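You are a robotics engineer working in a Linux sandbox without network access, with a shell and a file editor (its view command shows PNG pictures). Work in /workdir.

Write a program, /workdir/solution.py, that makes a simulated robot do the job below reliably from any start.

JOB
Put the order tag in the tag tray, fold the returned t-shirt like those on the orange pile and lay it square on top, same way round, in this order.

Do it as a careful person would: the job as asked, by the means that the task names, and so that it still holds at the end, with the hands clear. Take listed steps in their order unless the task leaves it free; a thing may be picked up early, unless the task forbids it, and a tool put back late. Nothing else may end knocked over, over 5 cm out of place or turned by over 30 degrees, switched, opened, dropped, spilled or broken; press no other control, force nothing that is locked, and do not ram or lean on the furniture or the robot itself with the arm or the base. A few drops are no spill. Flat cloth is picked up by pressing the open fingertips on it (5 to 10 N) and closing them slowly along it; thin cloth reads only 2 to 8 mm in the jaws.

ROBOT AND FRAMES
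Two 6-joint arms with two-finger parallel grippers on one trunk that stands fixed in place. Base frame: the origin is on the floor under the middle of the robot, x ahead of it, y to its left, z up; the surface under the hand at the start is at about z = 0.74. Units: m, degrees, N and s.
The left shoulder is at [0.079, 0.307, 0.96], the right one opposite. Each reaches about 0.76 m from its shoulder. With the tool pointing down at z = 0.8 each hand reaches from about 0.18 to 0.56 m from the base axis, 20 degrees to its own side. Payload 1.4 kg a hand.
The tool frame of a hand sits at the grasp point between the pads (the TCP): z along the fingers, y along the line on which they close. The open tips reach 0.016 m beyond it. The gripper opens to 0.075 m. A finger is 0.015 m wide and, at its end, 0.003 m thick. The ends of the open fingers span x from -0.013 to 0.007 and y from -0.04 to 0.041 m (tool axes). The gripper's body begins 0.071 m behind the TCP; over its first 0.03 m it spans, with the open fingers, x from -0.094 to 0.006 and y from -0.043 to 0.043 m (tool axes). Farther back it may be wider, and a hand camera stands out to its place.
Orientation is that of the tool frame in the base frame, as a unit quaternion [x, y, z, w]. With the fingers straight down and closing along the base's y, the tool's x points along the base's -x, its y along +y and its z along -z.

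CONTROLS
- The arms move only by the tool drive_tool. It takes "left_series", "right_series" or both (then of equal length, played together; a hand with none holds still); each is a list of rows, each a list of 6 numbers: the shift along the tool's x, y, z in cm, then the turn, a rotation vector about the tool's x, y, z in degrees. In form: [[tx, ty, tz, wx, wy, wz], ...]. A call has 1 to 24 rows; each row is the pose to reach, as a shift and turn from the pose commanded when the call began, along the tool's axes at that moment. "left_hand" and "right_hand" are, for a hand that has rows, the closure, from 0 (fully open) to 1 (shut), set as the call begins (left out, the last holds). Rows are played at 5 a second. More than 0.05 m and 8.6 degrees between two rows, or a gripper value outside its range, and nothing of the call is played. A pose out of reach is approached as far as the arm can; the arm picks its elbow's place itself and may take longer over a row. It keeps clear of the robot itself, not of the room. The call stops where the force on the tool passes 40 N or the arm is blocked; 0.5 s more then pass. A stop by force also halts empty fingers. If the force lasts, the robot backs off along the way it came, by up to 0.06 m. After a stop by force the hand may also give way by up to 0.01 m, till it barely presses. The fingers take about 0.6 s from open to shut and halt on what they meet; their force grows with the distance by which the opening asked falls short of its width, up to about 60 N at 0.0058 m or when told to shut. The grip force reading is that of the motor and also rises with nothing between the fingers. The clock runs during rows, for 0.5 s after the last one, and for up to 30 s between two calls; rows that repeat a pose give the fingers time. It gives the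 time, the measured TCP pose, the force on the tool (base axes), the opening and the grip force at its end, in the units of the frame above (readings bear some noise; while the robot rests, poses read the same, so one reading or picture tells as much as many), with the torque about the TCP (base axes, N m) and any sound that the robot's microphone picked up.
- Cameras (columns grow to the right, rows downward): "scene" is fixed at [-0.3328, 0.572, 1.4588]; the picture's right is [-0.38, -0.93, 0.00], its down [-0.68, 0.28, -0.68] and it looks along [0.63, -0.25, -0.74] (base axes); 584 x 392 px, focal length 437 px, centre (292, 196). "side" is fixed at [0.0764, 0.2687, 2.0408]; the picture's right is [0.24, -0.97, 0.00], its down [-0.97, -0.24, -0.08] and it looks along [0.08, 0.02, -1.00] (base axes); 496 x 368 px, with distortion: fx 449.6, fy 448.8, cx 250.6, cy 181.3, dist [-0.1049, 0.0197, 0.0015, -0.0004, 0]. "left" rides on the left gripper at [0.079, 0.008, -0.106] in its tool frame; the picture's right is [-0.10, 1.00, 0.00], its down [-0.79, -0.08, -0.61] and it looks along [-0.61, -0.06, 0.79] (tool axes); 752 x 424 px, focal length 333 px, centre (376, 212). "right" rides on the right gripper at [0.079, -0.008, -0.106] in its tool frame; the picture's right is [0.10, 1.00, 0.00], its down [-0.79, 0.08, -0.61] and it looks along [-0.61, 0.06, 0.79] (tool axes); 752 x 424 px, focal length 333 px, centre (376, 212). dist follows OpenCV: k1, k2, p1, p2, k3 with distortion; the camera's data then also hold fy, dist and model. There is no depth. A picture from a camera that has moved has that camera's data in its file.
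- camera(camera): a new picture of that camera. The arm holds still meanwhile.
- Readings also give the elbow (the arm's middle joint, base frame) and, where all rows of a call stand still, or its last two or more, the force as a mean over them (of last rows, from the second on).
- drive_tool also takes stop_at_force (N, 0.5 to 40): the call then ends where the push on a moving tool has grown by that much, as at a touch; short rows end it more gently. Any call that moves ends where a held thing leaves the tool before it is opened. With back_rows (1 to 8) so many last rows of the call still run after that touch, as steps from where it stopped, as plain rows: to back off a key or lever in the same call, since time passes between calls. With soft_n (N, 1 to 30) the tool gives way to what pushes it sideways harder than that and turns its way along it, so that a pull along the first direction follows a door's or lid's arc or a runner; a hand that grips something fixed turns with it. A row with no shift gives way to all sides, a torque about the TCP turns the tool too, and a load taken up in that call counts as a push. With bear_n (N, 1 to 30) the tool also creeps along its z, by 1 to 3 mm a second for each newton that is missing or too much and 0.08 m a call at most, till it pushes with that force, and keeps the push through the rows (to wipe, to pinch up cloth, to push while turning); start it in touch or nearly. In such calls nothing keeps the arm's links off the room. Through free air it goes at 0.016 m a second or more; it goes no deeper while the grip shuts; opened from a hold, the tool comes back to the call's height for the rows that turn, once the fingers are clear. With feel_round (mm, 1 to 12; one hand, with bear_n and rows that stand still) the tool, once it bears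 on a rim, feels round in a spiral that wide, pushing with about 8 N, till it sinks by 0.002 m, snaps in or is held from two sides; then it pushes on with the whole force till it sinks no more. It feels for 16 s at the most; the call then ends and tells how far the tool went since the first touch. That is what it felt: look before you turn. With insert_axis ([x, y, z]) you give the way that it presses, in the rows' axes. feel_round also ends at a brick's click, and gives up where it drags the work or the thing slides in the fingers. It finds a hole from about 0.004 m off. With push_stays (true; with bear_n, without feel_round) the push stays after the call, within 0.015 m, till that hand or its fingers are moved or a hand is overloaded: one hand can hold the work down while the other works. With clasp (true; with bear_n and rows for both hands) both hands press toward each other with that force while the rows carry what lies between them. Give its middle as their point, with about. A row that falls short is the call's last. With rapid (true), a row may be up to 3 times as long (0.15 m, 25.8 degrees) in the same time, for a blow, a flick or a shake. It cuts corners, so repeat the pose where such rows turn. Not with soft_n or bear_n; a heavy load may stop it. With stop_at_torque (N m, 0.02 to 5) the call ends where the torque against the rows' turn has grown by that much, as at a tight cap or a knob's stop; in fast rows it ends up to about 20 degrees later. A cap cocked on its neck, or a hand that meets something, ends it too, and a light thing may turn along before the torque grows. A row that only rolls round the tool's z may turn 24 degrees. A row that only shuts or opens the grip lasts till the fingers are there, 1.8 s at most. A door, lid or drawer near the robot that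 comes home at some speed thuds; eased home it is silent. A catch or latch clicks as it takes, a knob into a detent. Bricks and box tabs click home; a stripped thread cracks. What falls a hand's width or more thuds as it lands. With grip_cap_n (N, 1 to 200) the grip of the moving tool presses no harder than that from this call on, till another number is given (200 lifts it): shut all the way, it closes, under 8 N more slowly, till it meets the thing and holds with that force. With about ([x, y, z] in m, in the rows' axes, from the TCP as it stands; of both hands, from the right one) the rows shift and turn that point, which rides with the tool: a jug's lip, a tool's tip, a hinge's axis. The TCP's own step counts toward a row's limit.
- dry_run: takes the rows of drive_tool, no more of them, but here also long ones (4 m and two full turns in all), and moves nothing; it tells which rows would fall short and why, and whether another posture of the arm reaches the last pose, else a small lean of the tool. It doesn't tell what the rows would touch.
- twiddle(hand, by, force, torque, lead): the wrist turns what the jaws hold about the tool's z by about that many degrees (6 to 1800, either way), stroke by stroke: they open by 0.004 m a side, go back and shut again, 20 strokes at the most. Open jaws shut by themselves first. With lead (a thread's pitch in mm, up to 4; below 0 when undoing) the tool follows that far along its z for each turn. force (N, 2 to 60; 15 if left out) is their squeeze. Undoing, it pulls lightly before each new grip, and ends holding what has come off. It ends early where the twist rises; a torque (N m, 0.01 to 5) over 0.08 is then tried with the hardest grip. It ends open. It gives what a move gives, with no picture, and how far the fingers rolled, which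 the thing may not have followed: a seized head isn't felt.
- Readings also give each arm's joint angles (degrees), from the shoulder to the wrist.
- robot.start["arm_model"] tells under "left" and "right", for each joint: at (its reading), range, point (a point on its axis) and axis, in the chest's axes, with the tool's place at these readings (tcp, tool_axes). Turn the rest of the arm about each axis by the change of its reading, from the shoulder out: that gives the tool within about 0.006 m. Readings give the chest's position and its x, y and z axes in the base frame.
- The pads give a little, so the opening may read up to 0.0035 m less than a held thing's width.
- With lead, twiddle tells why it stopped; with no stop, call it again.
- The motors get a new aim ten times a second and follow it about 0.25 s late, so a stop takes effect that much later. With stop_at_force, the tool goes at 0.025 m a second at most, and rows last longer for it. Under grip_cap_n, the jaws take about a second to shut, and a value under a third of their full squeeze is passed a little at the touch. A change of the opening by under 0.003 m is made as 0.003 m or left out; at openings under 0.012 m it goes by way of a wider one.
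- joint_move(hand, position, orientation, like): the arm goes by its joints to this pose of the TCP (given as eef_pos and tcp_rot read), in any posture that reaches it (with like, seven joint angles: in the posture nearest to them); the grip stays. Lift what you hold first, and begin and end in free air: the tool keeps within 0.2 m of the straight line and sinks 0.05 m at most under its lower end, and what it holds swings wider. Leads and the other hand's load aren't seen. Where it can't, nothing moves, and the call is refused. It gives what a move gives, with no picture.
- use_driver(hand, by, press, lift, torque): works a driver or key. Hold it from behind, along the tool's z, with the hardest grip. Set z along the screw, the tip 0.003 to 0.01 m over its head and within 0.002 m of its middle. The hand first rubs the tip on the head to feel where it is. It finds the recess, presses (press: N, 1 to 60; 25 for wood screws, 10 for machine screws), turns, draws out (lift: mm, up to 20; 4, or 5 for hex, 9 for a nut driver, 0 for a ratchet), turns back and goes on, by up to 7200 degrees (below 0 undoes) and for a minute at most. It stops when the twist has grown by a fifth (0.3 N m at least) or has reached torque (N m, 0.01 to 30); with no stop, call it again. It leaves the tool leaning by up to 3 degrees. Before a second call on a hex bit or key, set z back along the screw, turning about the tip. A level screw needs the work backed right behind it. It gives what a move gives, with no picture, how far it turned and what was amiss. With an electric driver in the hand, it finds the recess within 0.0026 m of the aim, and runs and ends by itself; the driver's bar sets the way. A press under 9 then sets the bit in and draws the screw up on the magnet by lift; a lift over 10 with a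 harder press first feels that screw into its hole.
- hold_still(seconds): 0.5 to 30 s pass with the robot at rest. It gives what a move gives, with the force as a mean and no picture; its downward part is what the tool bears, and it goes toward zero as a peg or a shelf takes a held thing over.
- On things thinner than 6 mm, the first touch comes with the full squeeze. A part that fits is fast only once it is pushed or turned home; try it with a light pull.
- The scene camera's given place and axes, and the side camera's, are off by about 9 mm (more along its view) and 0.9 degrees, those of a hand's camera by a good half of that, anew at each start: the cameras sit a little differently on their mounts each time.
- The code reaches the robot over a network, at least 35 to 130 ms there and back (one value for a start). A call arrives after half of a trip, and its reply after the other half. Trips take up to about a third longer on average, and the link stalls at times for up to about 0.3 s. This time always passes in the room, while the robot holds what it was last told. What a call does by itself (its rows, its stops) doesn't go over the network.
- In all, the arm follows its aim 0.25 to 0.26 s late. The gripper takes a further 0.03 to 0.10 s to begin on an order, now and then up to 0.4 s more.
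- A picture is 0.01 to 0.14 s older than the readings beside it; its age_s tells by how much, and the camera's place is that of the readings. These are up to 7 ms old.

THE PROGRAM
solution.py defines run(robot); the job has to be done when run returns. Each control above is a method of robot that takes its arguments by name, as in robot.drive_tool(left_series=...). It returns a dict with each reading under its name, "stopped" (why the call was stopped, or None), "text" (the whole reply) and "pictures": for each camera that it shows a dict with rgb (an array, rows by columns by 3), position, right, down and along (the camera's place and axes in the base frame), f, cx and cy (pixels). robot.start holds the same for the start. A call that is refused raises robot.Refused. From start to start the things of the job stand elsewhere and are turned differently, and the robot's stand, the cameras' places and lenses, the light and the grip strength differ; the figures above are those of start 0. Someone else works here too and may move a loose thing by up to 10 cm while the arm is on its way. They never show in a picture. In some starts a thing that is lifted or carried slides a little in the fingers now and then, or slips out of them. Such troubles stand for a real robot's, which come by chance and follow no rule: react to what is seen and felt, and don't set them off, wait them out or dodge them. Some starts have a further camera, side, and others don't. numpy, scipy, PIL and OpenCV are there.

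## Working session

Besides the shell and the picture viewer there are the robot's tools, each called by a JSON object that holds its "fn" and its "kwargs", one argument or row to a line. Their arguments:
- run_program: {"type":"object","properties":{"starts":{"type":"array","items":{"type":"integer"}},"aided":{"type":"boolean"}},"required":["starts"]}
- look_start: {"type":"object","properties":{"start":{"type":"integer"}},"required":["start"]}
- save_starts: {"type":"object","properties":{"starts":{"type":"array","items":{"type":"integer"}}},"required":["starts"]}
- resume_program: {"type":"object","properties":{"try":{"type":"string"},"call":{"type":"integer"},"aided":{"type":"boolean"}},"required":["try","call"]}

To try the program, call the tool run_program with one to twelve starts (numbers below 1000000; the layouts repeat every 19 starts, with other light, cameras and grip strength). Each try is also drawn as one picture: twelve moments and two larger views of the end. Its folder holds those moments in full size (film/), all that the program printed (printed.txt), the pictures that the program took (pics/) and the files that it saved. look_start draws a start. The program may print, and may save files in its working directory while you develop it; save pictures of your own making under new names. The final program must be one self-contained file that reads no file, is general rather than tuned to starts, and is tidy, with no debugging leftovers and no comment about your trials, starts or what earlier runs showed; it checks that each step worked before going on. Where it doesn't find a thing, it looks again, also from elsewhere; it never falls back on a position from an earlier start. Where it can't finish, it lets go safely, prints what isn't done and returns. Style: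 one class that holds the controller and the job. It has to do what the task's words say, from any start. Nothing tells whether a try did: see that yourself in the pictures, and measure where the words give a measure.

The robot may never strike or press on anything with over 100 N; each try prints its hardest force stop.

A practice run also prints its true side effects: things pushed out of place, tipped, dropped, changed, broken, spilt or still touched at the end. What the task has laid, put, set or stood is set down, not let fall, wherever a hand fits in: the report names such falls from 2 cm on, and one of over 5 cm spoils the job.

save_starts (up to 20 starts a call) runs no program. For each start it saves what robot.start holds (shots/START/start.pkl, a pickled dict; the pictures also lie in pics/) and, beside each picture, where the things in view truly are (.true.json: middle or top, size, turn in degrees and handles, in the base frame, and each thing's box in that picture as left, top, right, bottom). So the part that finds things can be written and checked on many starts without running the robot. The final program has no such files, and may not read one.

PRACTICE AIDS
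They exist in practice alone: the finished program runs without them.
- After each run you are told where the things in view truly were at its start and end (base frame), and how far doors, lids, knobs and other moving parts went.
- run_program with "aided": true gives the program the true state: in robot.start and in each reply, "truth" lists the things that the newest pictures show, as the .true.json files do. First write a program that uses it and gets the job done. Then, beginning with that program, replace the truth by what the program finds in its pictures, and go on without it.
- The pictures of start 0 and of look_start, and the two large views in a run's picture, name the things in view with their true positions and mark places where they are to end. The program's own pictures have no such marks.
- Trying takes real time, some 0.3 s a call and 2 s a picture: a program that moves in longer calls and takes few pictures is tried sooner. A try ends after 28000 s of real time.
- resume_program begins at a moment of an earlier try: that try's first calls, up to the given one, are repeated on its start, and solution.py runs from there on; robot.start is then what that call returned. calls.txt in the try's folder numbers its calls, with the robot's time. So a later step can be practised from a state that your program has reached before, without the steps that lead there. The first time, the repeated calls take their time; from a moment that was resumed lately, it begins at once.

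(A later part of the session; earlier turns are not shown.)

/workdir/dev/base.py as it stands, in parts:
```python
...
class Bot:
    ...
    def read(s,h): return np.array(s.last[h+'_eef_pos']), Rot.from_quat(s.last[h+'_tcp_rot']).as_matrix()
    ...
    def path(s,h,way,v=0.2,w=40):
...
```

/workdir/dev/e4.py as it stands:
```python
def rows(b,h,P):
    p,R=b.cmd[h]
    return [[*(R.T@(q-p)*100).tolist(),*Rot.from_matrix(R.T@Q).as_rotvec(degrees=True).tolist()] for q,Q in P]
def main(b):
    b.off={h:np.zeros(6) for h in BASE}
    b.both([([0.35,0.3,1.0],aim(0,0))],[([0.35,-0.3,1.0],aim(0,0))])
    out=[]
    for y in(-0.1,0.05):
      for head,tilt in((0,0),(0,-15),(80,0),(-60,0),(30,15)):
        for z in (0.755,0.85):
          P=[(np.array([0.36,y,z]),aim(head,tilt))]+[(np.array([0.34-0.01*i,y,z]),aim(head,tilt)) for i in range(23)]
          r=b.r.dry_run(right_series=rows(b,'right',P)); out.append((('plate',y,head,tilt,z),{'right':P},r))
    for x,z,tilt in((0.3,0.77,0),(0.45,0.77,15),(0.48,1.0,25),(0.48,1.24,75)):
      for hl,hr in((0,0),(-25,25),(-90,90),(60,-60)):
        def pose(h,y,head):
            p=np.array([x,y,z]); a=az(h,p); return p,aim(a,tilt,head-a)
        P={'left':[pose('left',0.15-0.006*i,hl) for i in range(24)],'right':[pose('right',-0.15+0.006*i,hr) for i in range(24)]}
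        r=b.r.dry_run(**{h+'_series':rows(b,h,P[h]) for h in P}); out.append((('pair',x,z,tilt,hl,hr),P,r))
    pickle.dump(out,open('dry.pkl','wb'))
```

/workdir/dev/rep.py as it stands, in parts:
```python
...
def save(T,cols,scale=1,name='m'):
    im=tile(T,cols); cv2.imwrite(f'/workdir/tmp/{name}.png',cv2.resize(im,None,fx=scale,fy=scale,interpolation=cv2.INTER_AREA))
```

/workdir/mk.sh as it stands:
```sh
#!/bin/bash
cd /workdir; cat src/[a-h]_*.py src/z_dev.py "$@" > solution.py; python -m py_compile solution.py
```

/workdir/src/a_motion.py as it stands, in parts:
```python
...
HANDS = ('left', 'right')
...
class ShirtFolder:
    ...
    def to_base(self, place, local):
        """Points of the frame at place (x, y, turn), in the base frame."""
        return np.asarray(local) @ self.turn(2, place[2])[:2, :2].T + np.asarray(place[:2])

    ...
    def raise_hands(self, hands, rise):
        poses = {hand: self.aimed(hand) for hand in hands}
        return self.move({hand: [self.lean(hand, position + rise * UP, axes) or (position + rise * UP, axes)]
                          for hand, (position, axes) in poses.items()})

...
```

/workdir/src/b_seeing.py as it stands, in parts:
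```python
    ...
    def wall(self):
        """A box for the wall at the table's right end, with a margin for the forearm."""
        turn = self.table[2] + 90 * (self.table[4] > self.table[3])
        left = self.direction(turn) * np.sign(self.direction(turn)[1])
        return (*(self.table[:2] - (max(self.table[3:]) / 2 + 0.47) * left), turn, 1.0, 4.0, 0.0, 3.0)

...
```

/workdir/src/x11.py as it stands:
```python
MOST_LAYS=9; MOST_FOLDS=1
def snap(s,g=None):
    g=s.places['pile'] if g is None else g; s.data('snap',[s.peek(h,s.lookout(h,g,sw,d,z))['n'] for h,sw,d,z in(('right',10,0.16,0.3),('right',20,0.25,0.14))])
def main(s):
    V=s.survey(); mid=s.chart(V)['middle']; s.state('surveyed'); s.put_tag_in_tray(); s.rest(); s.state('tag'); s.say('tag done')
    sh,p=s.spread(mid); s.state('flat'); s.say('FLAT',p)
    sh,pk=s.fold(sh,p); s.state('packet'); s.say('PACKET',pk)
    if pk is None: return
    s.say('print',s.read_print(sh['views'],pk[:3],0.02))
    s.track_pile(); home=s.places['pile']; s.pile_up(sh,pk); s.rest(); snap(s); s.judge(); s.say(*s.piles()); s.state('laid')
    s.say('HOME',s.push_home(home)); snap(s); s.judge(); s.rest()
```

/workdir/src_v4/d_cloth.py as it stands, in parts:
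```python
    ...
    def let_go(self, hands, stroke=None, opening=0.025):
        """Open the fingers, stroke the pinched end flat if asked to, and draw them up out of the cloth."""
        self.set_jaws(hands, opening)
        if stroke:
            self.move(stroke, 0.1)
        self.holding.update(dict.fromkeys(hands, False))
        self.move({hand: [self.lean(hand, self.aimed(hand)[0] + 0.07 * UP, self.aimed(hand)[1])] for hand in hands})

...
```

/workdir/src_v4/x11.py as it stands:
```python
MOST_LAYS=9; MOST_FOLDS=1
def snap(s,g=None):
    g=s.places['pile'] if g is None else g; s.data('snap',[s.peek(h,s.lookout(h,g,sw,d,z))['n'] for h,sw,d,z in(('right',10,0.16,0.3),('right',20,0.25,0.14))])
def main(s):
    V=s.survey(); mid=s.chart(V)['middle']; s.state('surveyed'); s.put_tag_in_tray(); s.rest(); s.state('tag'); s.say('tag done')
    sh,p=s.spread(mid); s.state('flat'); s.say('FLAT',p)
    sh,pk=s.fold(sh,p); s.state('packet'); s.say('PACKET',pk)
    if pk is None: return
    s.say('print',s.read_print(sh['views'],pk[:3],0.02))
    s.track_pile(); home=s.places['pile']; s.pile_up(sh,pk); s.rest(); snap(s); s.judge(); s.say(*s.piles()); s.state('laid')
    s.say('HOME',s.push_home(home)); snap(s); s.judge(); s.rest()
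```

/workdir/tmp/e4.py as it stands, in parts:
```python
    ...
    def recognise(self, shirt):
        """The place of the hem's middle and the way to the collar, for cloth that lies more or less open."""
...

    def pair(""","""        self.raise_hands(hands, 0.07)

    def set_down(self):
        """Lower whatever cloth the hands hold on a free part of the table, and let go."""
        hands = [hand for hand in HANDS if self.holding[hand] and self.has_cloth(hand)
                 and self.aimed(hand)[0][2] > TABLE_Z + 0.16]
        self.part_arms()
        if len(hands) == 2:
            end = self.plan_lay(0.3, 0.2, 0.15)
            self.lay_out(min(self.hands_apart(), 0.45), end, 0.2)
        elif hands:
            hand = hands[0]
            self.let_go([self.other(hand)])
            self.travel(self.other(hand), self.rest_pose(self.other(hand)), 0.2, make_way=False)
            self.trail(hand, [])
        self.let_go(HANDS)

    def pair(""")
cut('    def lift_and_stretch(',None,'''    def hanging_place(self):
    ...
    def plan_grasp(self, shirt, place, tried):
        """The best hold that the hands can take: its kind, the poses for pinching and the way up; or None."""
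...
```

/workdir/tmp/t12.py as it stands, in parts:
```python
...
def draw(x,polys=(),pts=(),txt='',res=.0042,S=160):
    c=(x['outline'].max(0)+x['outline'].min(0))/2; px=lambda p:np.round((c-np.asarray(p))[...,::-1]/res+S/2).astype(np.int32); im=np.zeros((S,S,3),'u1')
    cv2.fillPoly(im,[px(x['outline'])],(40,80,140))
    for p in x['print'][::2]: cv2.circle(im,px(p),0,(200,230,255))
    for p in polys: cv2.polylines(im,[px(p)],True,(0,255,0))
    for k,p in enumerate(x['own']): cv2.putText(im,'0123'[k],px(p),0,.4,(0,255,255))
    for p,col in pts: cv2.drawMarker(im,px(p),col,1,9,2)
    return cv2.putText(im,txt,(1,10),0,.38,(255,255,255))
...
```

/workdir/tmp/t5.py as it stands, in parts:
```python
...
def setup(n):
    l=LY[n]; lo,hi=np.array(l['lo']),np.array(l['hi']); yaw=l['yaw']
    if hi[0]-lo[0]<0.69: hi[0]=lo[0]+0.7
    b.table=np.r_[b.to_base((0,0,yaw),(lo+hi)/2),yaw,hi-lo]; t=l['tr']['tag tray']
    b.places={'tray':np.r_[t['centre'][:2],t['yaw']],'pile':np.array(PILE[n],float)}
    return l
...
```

```bash
cd /workdir/dev; python - <<'E'
s=open('/workdir/tmp/e4.py').read()
s=s.replace('''    def pair(""","""        self.raise_hands(hands, 0.07)''',"""    def pair(\"\"\",'''        self.raise_hands(hands, 0.07)""").replace('''        self.let_go(HANDS)

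    def pair(""")''',"""        self.let_go(HANDS)

    def pair(''')""")
open('/workdir/tmp/e4.py','w').write(s)
E
python ../tmp/e4.py; grep -n "SHIRT_LENGTH\|pinch_stance\|close_stances" ../src/[a-h]_*.py; cd ..; ./mk.sh src/x11.py; cd dev;  export OMP_NUM_THREADS=1; cat > ../tmp/t16.py <<'E'
import sys; sys.path.insert(0,'/workdir/tmp')
from t12 import *
import collections
T=[]; setup(14); b.places['tray'][1]=0.42; b.fixtures=[*M.ROBOT_PARTS,b.wall()]
for x in U:
    sh=x['sh']; t=time.time(); p=b.recognise(sh); g=b.plan_grasp(sh,p,collections.Counter()); dt=time.time()-t
    if g is None: T.append(draw(x,txt='none')); continue
    k,poses,lift=g; lab=[int(np.linalg.norm(x['own']-poses[h][0][:2],axis=1).argmin()) for h in M.HANDS]
    T.append(draw(x,[b.to_base(p,M.SHIRT)],[(poses['left'][0][:2],(255,100,0)),(poses['right'][0][:2],(0,0,255))],txt=f"{k if k=='any' else k[0][0]+k[1][0]+'FB'[k[2]]} {lab} {dt:.1f} {len(x['print'])*M.CELL**2*1e4:.0f}"))
save(T,12)
E
python ../tmp/t16.py
```

```text
(no output)
```

View /workdir/tmp/m.png

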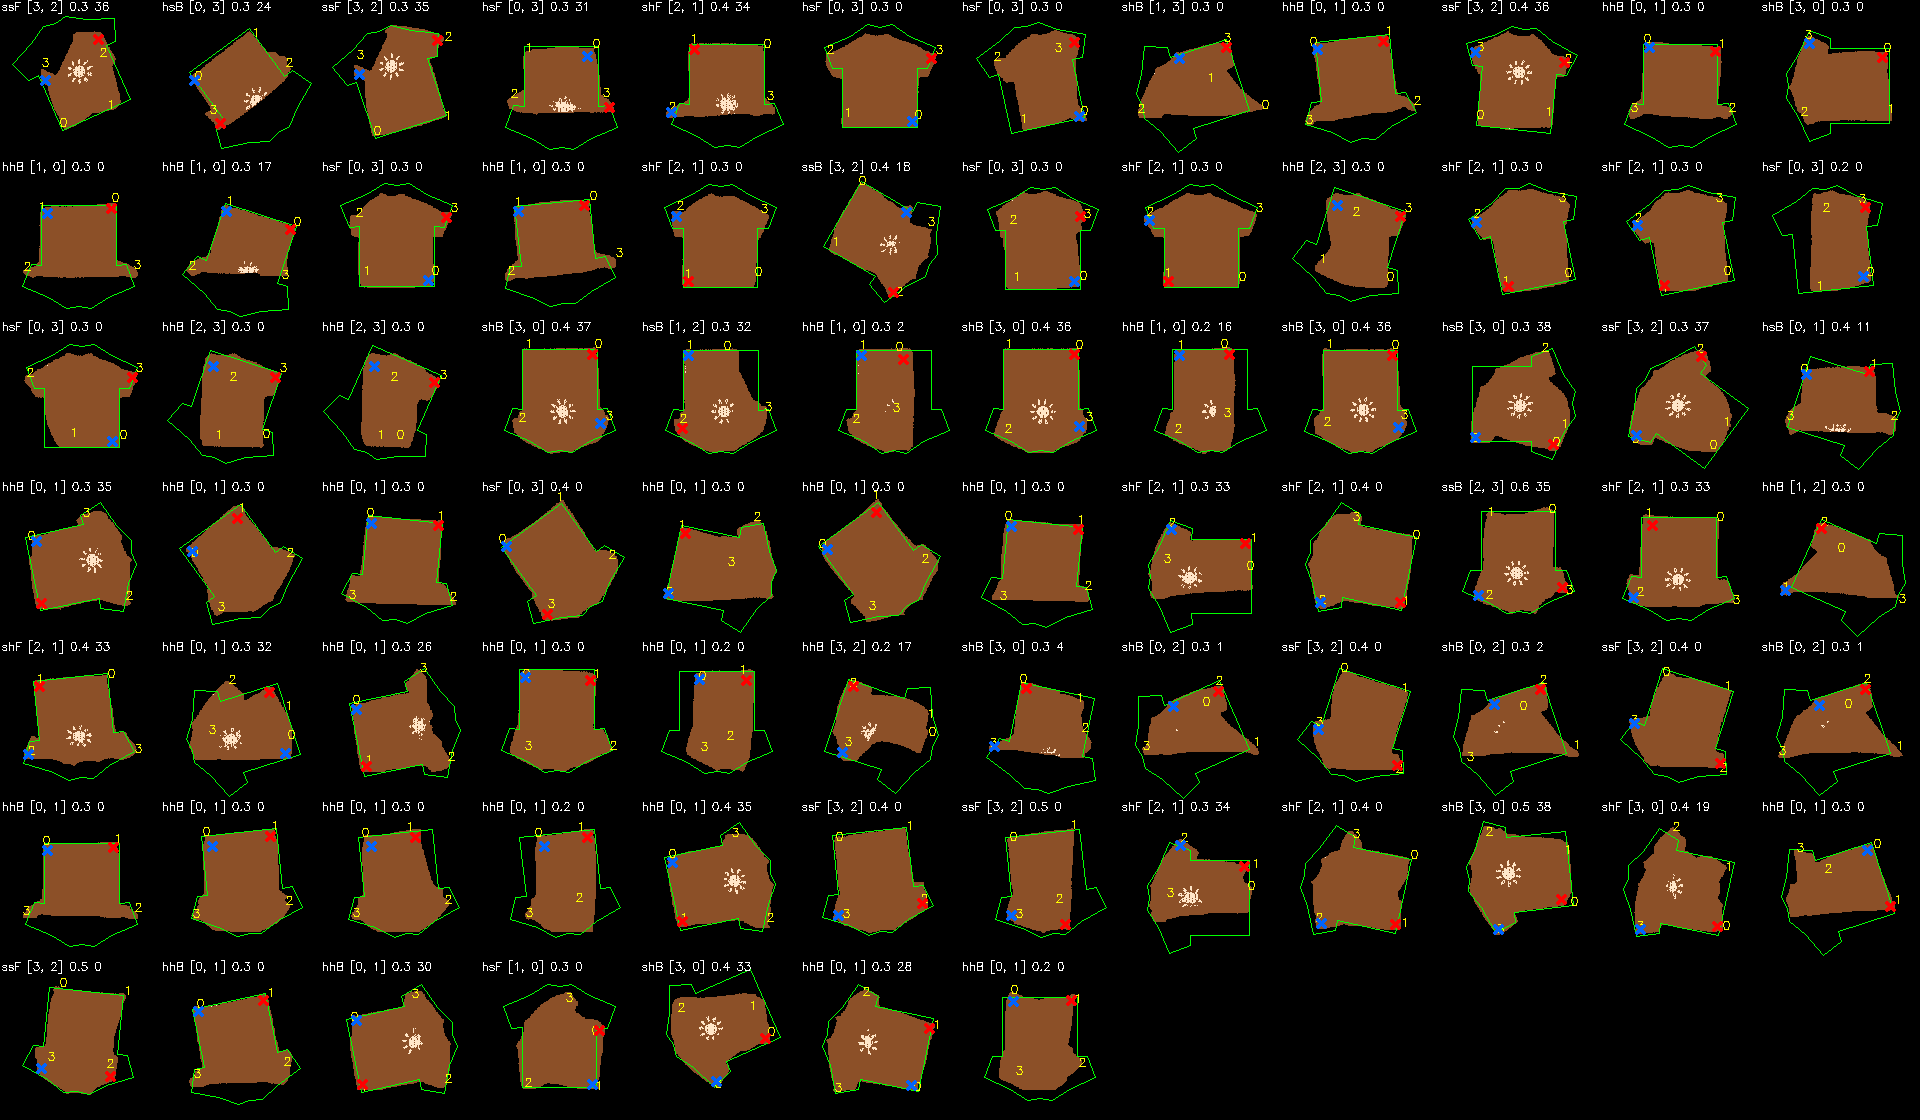

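```bash
cd /workdir && ls -la src && cat mk.sh && wc -l src/[a-h]_*.py src/z_dev.py && cat src/a_motion.py
```

```text
total 184
drwxr-xr-x  2 agent agent  4096 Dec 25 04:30 .
drwxr-xr-x 14 agent agent  4096 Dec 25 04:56 ..
-rw-r--r--  1 agent agent 20101 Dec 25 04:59 a_motion.py
-rw-r--r--  1 agent agent 19808 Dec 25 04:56 b_seeing.py
-rw-r--r--  1 agent agent  5894 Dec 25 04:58 c_tag.py
-rw-r--r--  1 agent agent 31282 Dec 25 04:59 d_cloth.py
-rw-r--r--  1 agent agent  6271 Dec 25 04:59 e_fold.py
-rw-r--r--  1 agent agent 16917 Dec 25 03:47 f_pile.py
-rw-r--r--  1 agent agent   944 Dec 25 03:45 g_job.py
-rw-r--r--  1 agent agent   560 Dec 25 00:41 s14.py
-rw-r--r--  1 agent agent   571 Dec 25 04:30 s4.py
-rw-r--r--  1 agent agent   359 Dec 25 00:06 x1.py
-rw-r--r--  1 agent agent   954 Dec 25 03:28 x10.py
-rw-r--r--  1 agent agent   743 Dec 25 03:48 x11.py
-rw-r--r--  1 agent agent   312 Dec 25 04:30 x12.py
-rw-r--r--  1 agent agent  1502 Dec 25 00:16 x2.py
-rw-r--r--  1 agent agent  1034 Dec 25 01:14 x3.py
-rw-r--r--  1 agent agent  1977 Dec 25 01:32 x4.py
-rw-r--r--  1 agent agent  1550 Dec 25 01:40 x5.py
-rw-r--r--  1 agent agent  1526 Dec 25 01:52 x6.py
-rw-r--r--  1 agent agent   477 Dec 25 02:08 x7.py
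-rw-r--r--  1 agent agent   979 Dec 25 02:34 x8.py
-rw-r--r--  1 agent agent  1681 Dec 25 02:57 x9.py
-rw-r--r--  1 agent agent  4401 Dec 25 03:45 z_dev.py
#!/bin/bash
cd /workdir; cat src/[a-h]_*.py src/z_dev.py "$@" > solution.py; python -m py_compile solution.py
   401 src/a_motion.py
   327 src/b_seeing.py
   116 src/c_tag.py
   499 src/d_cloth.py
   108 src/e_fold.py
   271 src/f_pile.py
    19 src/g_job.py
    65 src/z_dev.py
  1806 total
"""Put the order tag in its tray, then spread, fold and pile the returned t-shirt."""
import collections
import functools
import itertools

import cv2
import numpy as np
from scipy.spatial.transform import Rotation

# The robot: lengths in m, angles in degrees.
HANDS = ('left', 'right')
SIDES = {'left': 1, 'right': -1}
BASE = {'left': np.array([0.06, 0.3, 0.96]), 'right': np.array([0.06, -0.3, 0.96])}
TOOL_DOWN = np.diag([-1.0, 1.0, -1.0])
UP = np.array([0.0, 0.0, 1.0])
WRIST = np.array([-0.044, 0.0, -0.1663])
JOINT_LOW = np.array([-134.0, -84.0, 38.0, -84.0, -84.0, -113.0])
JOINT_HIGH = np.array([134.0, 114.0, 170.0, 84.0, 84.0, 113.0])
FINGER_TIP = 0.015
FULL_OPENING = 0.075
# Balls (x, y, z, radius in the tool frame) round the gripper's rail, camera and wrist.
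TOOL_BALLS = np.array([[-0.044, 0.0, -0.105, 0.045], [-0.044, 0.065, -0.1, 0.032], [-0.044, -0.065, -0.1, 0.032],
                       [0.079, 0.0, -0.106, 0.027], [-0.044, 0.0, -0.166, 0.05]])
# Corners of the shut fingers' end, and of the fingers where they are widest, in the tool frame.
FINGER_END = np.array([[x, y, 0.016] for x in (-0.013, 0.007) for y in (-0.003, 0.003)])
FINGER_BODY = np.array([[x, y, -0.055] for x in (-0.08, 0.007) for y in (-0.034, 0.034)])
# Boxes are (x, y, turn, length, width, bottom, top).
MOUNTING_PLATE = (0.052, 0.0, 0.0, 0.225, 0.83, 0.84, 0.9)
MAST = (-0.05, 0.0, 0.0, 0.22, 0.14, 0.0, 2.0)
ROBOT_PARTS = [MOUNTING_PLATE, MAST, *((*base[:2], 0.0, 0.13, 0.13, 0.84, 1.02) for base in BASE.values())]

# The things of the job: length, width, height.
TABLE_Z = 0.74
SIZES = {'tray': (0.15, 0.14, 0.035), 'tag': (0.062, 0.04, 0.018), 'pile': (0.212, 0.182, 0.058)}
CORNER_RADIUS = {'tray': 0.01, 'tag': 0.002, 'pile': 0.02}
PILE_FOOT = np.array([0.229, 0.189])
PILE_GYRATION = 0.068  # how far from its middle the table's friction acts on it
PILE_SUN = (-0.052, 0.0)  # the print on the top shirt; the collar is towards x
SUN_RAYS = 10
PILE_RIM = PILE_FOOT / 2 * np.array([(x, y) for x in (-1, -0.5, 0, 0.5, 1) for y in (-1, -0.5, 0, 0.5, 1)
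                                     if 1 in (abs(x), abs(y))])

# Half the outline of the spread t-shirt: along it from the hem, and across it from its middle line.
HALF_SHIRT = np.array([[0.0, 0.157], [0.25, 0.157], [0.248, 0.2], [0.338, 0.234], [0.385, 0.125], [0.432, 0.052]])
SHIRT = np.vstack([HALF_SHIRT, [[0.423, 0.0]], HALF_SHIRT[::-1] * [1, -1]])
BODY = np.array([[0.0, 0.155], [0.36, 0.155], [0.42, 0.07], [0.42, -0.07], [0.36, -0.155], [0.0, -0.155]])
SHIRT_SUN = np.array([0.258, 0.0])
HEAP_AREA = 0.065
# Lays that a hold is from the one for folding, by what the left and right hands have and whether the back faces the robot.
LAYS_LEFT = {('hem', 'hem', True): 0.0, ('sleeve', 'sleeve', False): 1.0,
             ('sleeve', 'sleeve', True): 2.2, ('hem', 'hem', False): 2.5}
FOLD_AT = 0.0915  # from the middle line to the folded sides
COLLAR_END = np.array([[0.405, FOLD_AT], [0.432, 0.052], [0.423, 0.0], [0.432, -0.052], [0.405, -FOLD_AT]])
STRIP = np.vstack([[0.0, FOLD_AT], COLLAR_END, [0.0, -FOLD_AT]])
PACKET = (0.22, 2 * FOLD_AT, 0.022)  # the folded t-shirt's length, width and height
HALF_FOLD_RUN = 0.4

CELL = 0.0025
PINCH_REACH = 0.63
HIGH_REACH = 0.7
HANG_HEIGHT = 0.53
ARMS_GAP = 0.015
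MOST_LAYS = 16
MOST_FOLDS = 4
MOST_PUSHES = 24
PUSH_FRICTION = 0.35
PUSH_COST = 0.005  # what a push has to gain to be worth it
SLIDE_PRESS = 16  # N

# What a pixel shows.
OTHER, TABLE, TRAY, CLOTH, TAG, PRINT = range(6)
COLOUR = {'tray': TRAY, 'tag': TAG, 'pile': CLOTH}


class ShirtFolder:
    """Two-armed controller and the job that it does."""

    def __init__(self, robot):
        self.robot = robot
        self.reading = robot.start
        self.command = {hand: self.read_pose(hand) for hand in HANDS}
        self.holding = dict.fromkeys(HANDS, False)
        self.fixed_cameras = [name for name in robot.start['pictures'] if name not in HANDS]
        # Per camera: its turn and shift on the mount, then the offsets of its arm's joints.
        self.errors = {name: np.zeros(12) for name in (*HANDS, *self.fixed_cameras)}
        self.places = {}
        self.sizes = dict(SIZES)
        self.loaded = False  # whether the t-shirt lies on the pile
        self.push_slack = {}  # per side of the pile, how much of a push's stroke is lost
        self.table = None
        self.fixtures = ROBOT_PARTS
        self.chance = np.random.default_rng(0)

    # ------------------------------------------------------------------ geometry

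    @staticmethod
    def turn(axis, angle):
        """Rotation matrix about the x, y or z axis (0, 1 or 2)."""
        cos, sin = np.cos(np.radians(angle)), np.sin(np.radians(angle))
        i, j = (axis + 1) % 3, (axis + 2) % 3
        matrix = np.eye(3)
        matrix[i, i], matrix[i, j], matrix[j, i], matrix[j, j] = cos, -sin, sin, cos
        return matrix

    @staticmethod
    def direction(angle):
        return np.array([np.cos(np.radians(angle)), np.sin(np.radians(angle))])

    @staticmethod
    def bearing(vector):
        return np.degrees(np.arctan2(vector[1], vector[0]))

    @staticmethod
    def wrap(angle, period=360):
        return (angle + period / 2) % period - period / 2

    @staticmethod
    def point(xy, height):
        """The point at a height above the table."""
        return np.array([xy[0], xy[1], TABLE_Z + height])

    @staticmethod
    def between(first, second, share):
        """The pose a share of the way from one pose to another."""
        turn = Rotation.from_matrix(first[1].T @ second[1]).as_rotvec()
        return first[0] + share * (second[0] - first[0]), first[1] @ Rotation.from_rotvec(share * turn).as_matrix()

    @staticmethod
    def angle_between(first, second):
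        return np.degrees(np.arccos(np.clip((np.trace(first.T @ second) - 1) / 2, -1, 1)))

    def to_base(self, place, local):
        """Points of the frame at place (x, y, turn), in the base frame."""
        return np.asarray(local) @ self.turn(2, place[2])[:2, :2].T + np.asarray(place[:2])

    def to_local(self, place, points):
        return (np.asarray(points)[..., :2] - np.asarray(place[:2])) @ self.turn(2, place[2])[:2, :2]

    def outside(self, box, points):
        """How far points lie outside a box's footprint; negative within it."""
        excess = np.abs(self.to_local(box, points)) - np.array(box[3:5]) / 2
        return np.linalg.norm(np.maximum(excess, 0), axis=-1) + np.minimum(excess.max(axis=-1), 0)

    def box_of(self, thing):
        length, width, height = self.sizes[thing]
        return (*self.places[thing], length, width, TABLE_Z, TABLE_Z + height)

    def obstacles(self, things=('tray', 'pile')):
        return [self.box_of(thing) for thing in things if thing in self.places]

    # ---------------------------------------------------------------- kinematics

    def attitude(self, heading, tilt=0.0):
        """Fingers down, tilted towards a heading and closing level, across it."""
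        return self.turn(2, heading) @ self.turn(1, -tilt) @ TOOL_DOWN

    def azimuth(self, hand, position):
        return self.bearing(np.asarray(position[:2]) - BASE[hand][:2])

    @staticmethod
    def radius(hand, positions):
        return np.linalg.norm(np.asarray(positions)[..., :2] - BASE[hand][:2], axis=-1)

    def joints_for(self, hand, position, axes):
        """The six joint angles of a pose; beyond the arm's length, those of the stretched arm."""
        wrist = position + axes @ WRIST - BASE[hand]
        swing = self.bearing(wrist)
        local = self.turn(2, -swing) @ axes @ TOOL_DOWN
        pitch = np.arctan2(local[0, 2], local[2, 2])
        out = np.hypot(wrist[0], wrist[1]) - 0.02 + 0.074 * np.sin(pitch)
        up = wrist[2] + 0.074 * np.cos(pitch)
        upper, fore = 0.264, np.hypot(0.245, 0.06)
        cosine = min(1.0, max(-1.0, (out ** 2 + up ** 2 - upper ** 2 - fore ** 2) / (2 * upper * fore)))
        bend = np.arccos(cosine)
        shoulder = np.arctan2(out, up) - np.arctan2(fore * np.sin(bend), upper + fore * cosine)
        elbow = bend + np.arctan2(0.06, 0.245)
        return np.array([swing, *np.degrees([shoulder, elbow, pitch + np.pi - shoulder - elbow,
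                                             -np.arcsin(np.clip(local[1, 2], -1, 1)),
                                             np.arctan2(local[1, 0], local[1, 1])])])

    def chain(self, hand, joints):
        """Elbow, end of the forearm and tool pose at these joint angles."""
        axes = self.turn(2, joints[0])
        shoulder = BASE[hand] + 0.02 * axes[:, 0]
        axes = axes @ self.turn(1, joints[1])
        elbow = shoulder + 0.264 * axes[:, 2]
        axes = axes @ self.turn(1, joints[2] - 90)
        forearm = elbow + axes @ [0.245, 0.0, 0.06]
        axes = axes @ self.turn(1, joints[3] - 90)
        wrist = forearm - 0.074 * axes[:, 2]
        axes = axes @ self.turn(0, joints[4]) @ self.turn(2, joints[5]) @ TOOL_DOWN
        return elbow, forearm, (wrist - axes @ WRIST, axes)

    def offset(self, hand, pose, sign):
        """A pose as read turned into the true one (sign 1), or back (sign -1)."""
        return self.chain(hand, self.joints_for(hand, *pose) + sign * self.errors[hand][6:])[2]

    def read_pose(self, hand):
        return (np.array(self.reading[hand + '_eef_pos'], float),
                Rotation.from_quat(self.reading[hand + '_tcp_rot']).as_matrix())

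    def actual(self, hand):
        return self.offset(hand, self.read_pose(hand), 1)

    def aimed(self, hand):
        return self.offset(hand, self.command[hand], 1)

    def within_joints(self, hand, position, axes):
        joints = self.joints_for(hand, position, axes) - self.errors[hand][6:]
        return (joints > JOINT_LOW).all() and (joints < JOINT_HIGH).all()

    def reaches(self, hand, position, axes, things=('tray', 'pile')):
        """Whether the arm can take a pose with its gripper's body clear of the room."""
        if not self.within_joints(hand, position, axes):
            return False
        centres, radii = position + TOOL_BALLS[:, :3] @ axes.T, TOOL_BALLS[:, 3]
        if (centres[:, 2] - radii).min() < TABLE_Z + 0.008:
            return False
        for box in self.fixtures + self.obstacles(things):
            rise = np.maximum(0, np.maximum(centres[:, 2] - box[6], box[5] - centres[:, 2]))
            if (rise < radii + 0.005).any() and (
                    np.hypot(np.maximum(self.outside(box, centres), 0), rise) < radii + 0.005).any():
                return False
        return True

    def lean(self, hand, position, axes):
        """The pose with these axes leaned in the arm's plane as little as it needs, or None."""
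        position = np.asarray(position, float)
        plane = self.turn(2, self.azimuth(hand, position))
        for angle in itertools.chain([0], *((step, -step) for step in range(2, 42, 2)), range(42, 126, 2)):
            leaned = plane @ self.turn(1, -angle) @ plane.T @ axes
            if self.reaches(hand, position, leaned):
                return position, leaned
        return None

    def stance(self, hand, position, roll=0.0, tilt=0.0):
        """The most upright pose at a position, rolled away from the arm's plane, or None."""
        return self.lean(hand, position,
                         self.attitude(self.azimuth(hand, position), tilt) @ self.turn(2, -roll))

    def level_stance(self, hand, position, headings, most_tilt=38):
        """The first pose with level fingertips, at one of the headings, that also has room above."""
        for heading in headings:
            for tilt in sorted(range(-38, most_tilt + 1, 2), key=abs):
                axes = self.attitude(heading, tilt)
                if all(self.reaches(hand, position + rise * UP, axes) for rise in (-0.004, 0.04)):
                    return position, axes
        return None

    def balls(self, hand, pose):
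        elbow, forearm, _ = self.chain(hand, self.joints_for(hand, *pose))
        arm = [[*(elbow + share * (forearm - elbow)), 0.055] for share in (0, 0.33, 0.66)] + [[*forearm, 0.075]]
        tool = np.c_[pose[0] + TOOL_BALLS[:, :3] @ pose[1].T, TOOL_BALLS[:, 3]]
        return np.vstack([arm, tool, [*(pose[0] - 0.03 * pose[1][:, 2]), 0.035]])

    def arms_gap(self, poses):
        """The room between the two arms at these poses."""
        left, right = (self.balls(hand, poses[hand]) for hand in HANDS)
        return (np.linalg.norm(left[:, None, :3] - right[:, :3], axis=2) - left[:, None, 3] - right[:, 3]).min()

    def least_gap(self, ways):
        """The least room between the arms while they follow their waypoints; one with a single one stays there."""
        count = max(map(len, ways.values()))
        ways = {hand: way + way[-1:] * (count - len(way)) for hand, way in ways.items()}
        return min(self.arms_gap({hand: self.between(way[leg], way[leg + 1], share) for hand, way in ways.items()})
                   for leg in range(count - 1) for share in (0.25, 0.5, 0.75, 1.0))

    # -------------------------------------------------------------------- motion

    def call(self, control, **arguments):
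        reply = getattr(self.robot, control)(**arguments)
        if 'left_eef_pos' in reply:
            self.reading = reply
        return reply

    def rows_through(self, ways, speed):
        """Poses, a fifth of a second apart, that lead the hands through their waypoints together."""
        now = {hand: self.aimed(hand) for hand in ways}
        rows = {hand: [now[hand]] for hand in ways}
        stride, swing = speed / 5, 8.2 * max(1.0, speed / 0.24)

        def steps(first, second, slack):
            return int(np.ceil(max(1e-6, *(max(np.linalg.norm(second[hand][0] - first[hand][0]) / (slack * stride),
                                               self.angle_between(first[hand][1], second[hand][1]) / swing)
                                           for hand in ways))))

        for waypoints in zip(*ways.values()):
            if any(pose is None for pose in waypoints):
                raise RuntimeError('a place is out of reach')
            goal = dict(zip(ways, waypoints))
            count = steps(now, goal, 1.0)
            for step in range(1, count + 1):
                last = {hand: rows[hand][-1] for hand in ways}
                poses = {hand: self.between(now[hand], goal[hand], step / count) for hand in ways}
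                if step < count:
                    poses = {hand: self.lean(hand, *pose) or pose for hand, pose in poses.items()}
                parts = steps(last, poses, 1.001)
                for hand in ways:
                    rows[hand] += [self.between(last[hand], poses[hand], (part + 1) / parts) for part in range(parts)]
            now = goal
        return {hand: poses[1:] for hand, poses in rows.items()}

    def move(self, ways, speed=0.235, opening=None, lag=0.035, **options):
        """Lead hands through waypoints; whether they got to the end."""
        rows = self.rows_through(ways, speed)
        if speed > 0.24:
            options['rapid'] = True
        for start in range(0, len(next(iter(rows.values()))), 24):
            arguments = dict(options)
            for hand, poses in rows.items():
                position, axes = self.command[hand]
                poses = [self.offset(hand, pose, -1) for pose in poses[start:start + 24]]
                arguments[hand + '_series'] = [
                    [*(100 * axes.T @ (spot - position)).tolist(),
                     *Rotation.from_matrix(axes.T @ turned).as_rotvec(degrees=True).tolist()] for spot, turned in poses]
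                if opening is not None:
                    arguments[hand + '_hand'] = 1 - opening / FULL_OPENING
                self.command[hand] = poses[-1]
            stopped = self.call('drive_tool', **arguments)['stopped']
            if not all([self.keep_track(hand, stopped, 'bear_n' in options, lag) for hand in rows]):
                return False
        return True

    def keep_track(self, hand, stopped, bearing, lag):
        """Square the remembered command with the readings; False if the call fell short."""
        command, read = self.command[hand], self.read_pose(hand)
        if bearing and not stopped:
            way = command[1][:, 2]
            self.command[hand] = command[0] + way * (way @ (read[0] - command[0]) + 0.005), command[1]
        elif stopped or np.linalg.norm(command[0] - read[0]) > lag or self.angle_between(command[1], read[1]) > 290 * lag:
            self.command[hand] = read
            return False
        elif not self.holding[hand] and read[0][2] > TABLE_Z + 0.05:
            self.command[hand] = self.between(command, read, 0.2)
        return True

    def set_jaws(self, hands, opening, **options):
        return self.move({hand: [self.aimed(hand)] for hand in hands}, opening=opening, **options)

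    def way_over(self, hand, goal, height):
        """Waypoints to a pose: up to a height, round the shoulder and down."""
        start = self.aimed(hand)
        ends = [self.lean(hand, np.array([*pose[0][:2], max(pose[0][2], TABLE_Z + height)]), pose[1]) or pose
                for pose in (start, goal)]
        first, last = (self.joints_for(hand, *pose) for pose in ends)
        way = [ends[0]]
        for share in (0.25, 0.5, 0.75):
            position, axes = self.chain(hand, first + share * (last - first))[2]
            position[2] = max(position[2], TABLE_Z + height)
            way.append(self.lean(hand, position, axes) or (position, axes))
        return [pose for pose, before in zip(way + [ends[1], goal], [start] + way + [ends[1]])
                if pose is goal or np.linalg.norm(pose[0] - before[0]) > 0.002
                or self.angle_between(pose[1], before[1]) > 1]

    def gap_on_way(self, hand, way, still):
        """The least room that a hand's way leaves to the other arm, which stays at a pose."""
        return self.least_gap({hand: [self.aimed(hand), *way], self.other(hand): [still]})

    def travel(self, hand, goal, height=0.13, opening=None, speed=0.4, make_way=True):
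        """Take an empty hand to a pose, moving the other one aside if it is in the way."""
        if goal is None:
            raise RuntimeError('a place is out of reach')
        other = self.other(hand)
        for _ in range(2):
            way = self.way_over(hand, goal, height)
            if make_way and self.gap_on_way(hand, way, self.aimed(other)) < 0.04:
                self.move({other: self.way_over(other, self.rest_pose(other), 0.2)}, speed)
            if self.move({hand: way}, speed, opening):
                return
        raise RuntimeError('an arm is held up on its way')

    def raise_hands(self, hands, rise):
        poses = {hand: self.aimed(hand) for hand in hands}
        return self.move({hand: [self.lean(hand, position + rise * UP, axes) or (position + rise * UP, axes)]
                          for hand, (position, axes) in poses.items()})

    def part_arms(self):
        """Swing the arms away from each other till they have room."""
        for _ in range(4):
            poses = {hand: self.aimed(hand) for hand in HANDS}
            if self.arms_gap(poses) > 0.05:
                return
            self.move({hand: [self.chain(hand, self.joints_for(hand, *poses[hand]) + [swing, 0, 0, 0, 0, 0])[2]]
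                       for hand, swing in zip(HANDS, (5, -5))}, 0.15)

    @staticmethod
    def other(hand):
        return HANDS[hand == 'left']

    def raised(self, hand, azimuth, radius, height, roll=0.0, tilt=0.0):
        """A pose in the air, given round the shoulder."""
        return self.stance(hand, self.point(BASE[hand][:2] + radius * self.direction(azimuth), height), roll, tilt)

    def rest_pose(self, hand):
        return self.raised(hand, 45 if hand == 'left' else -45, 0.24, 0.3)

    def rest(self, hands=HANDS):
        self.part_arms()
        for hand in sorted(hands, key=lambda hand: -self.gap_on_way(
                hand, self.way_over(hand, self.rest_pose(hand), 0.2), self.aimed(self.other(hand)))):
            self.travel(hand, self.rest_pose(hand), 0.2)
```

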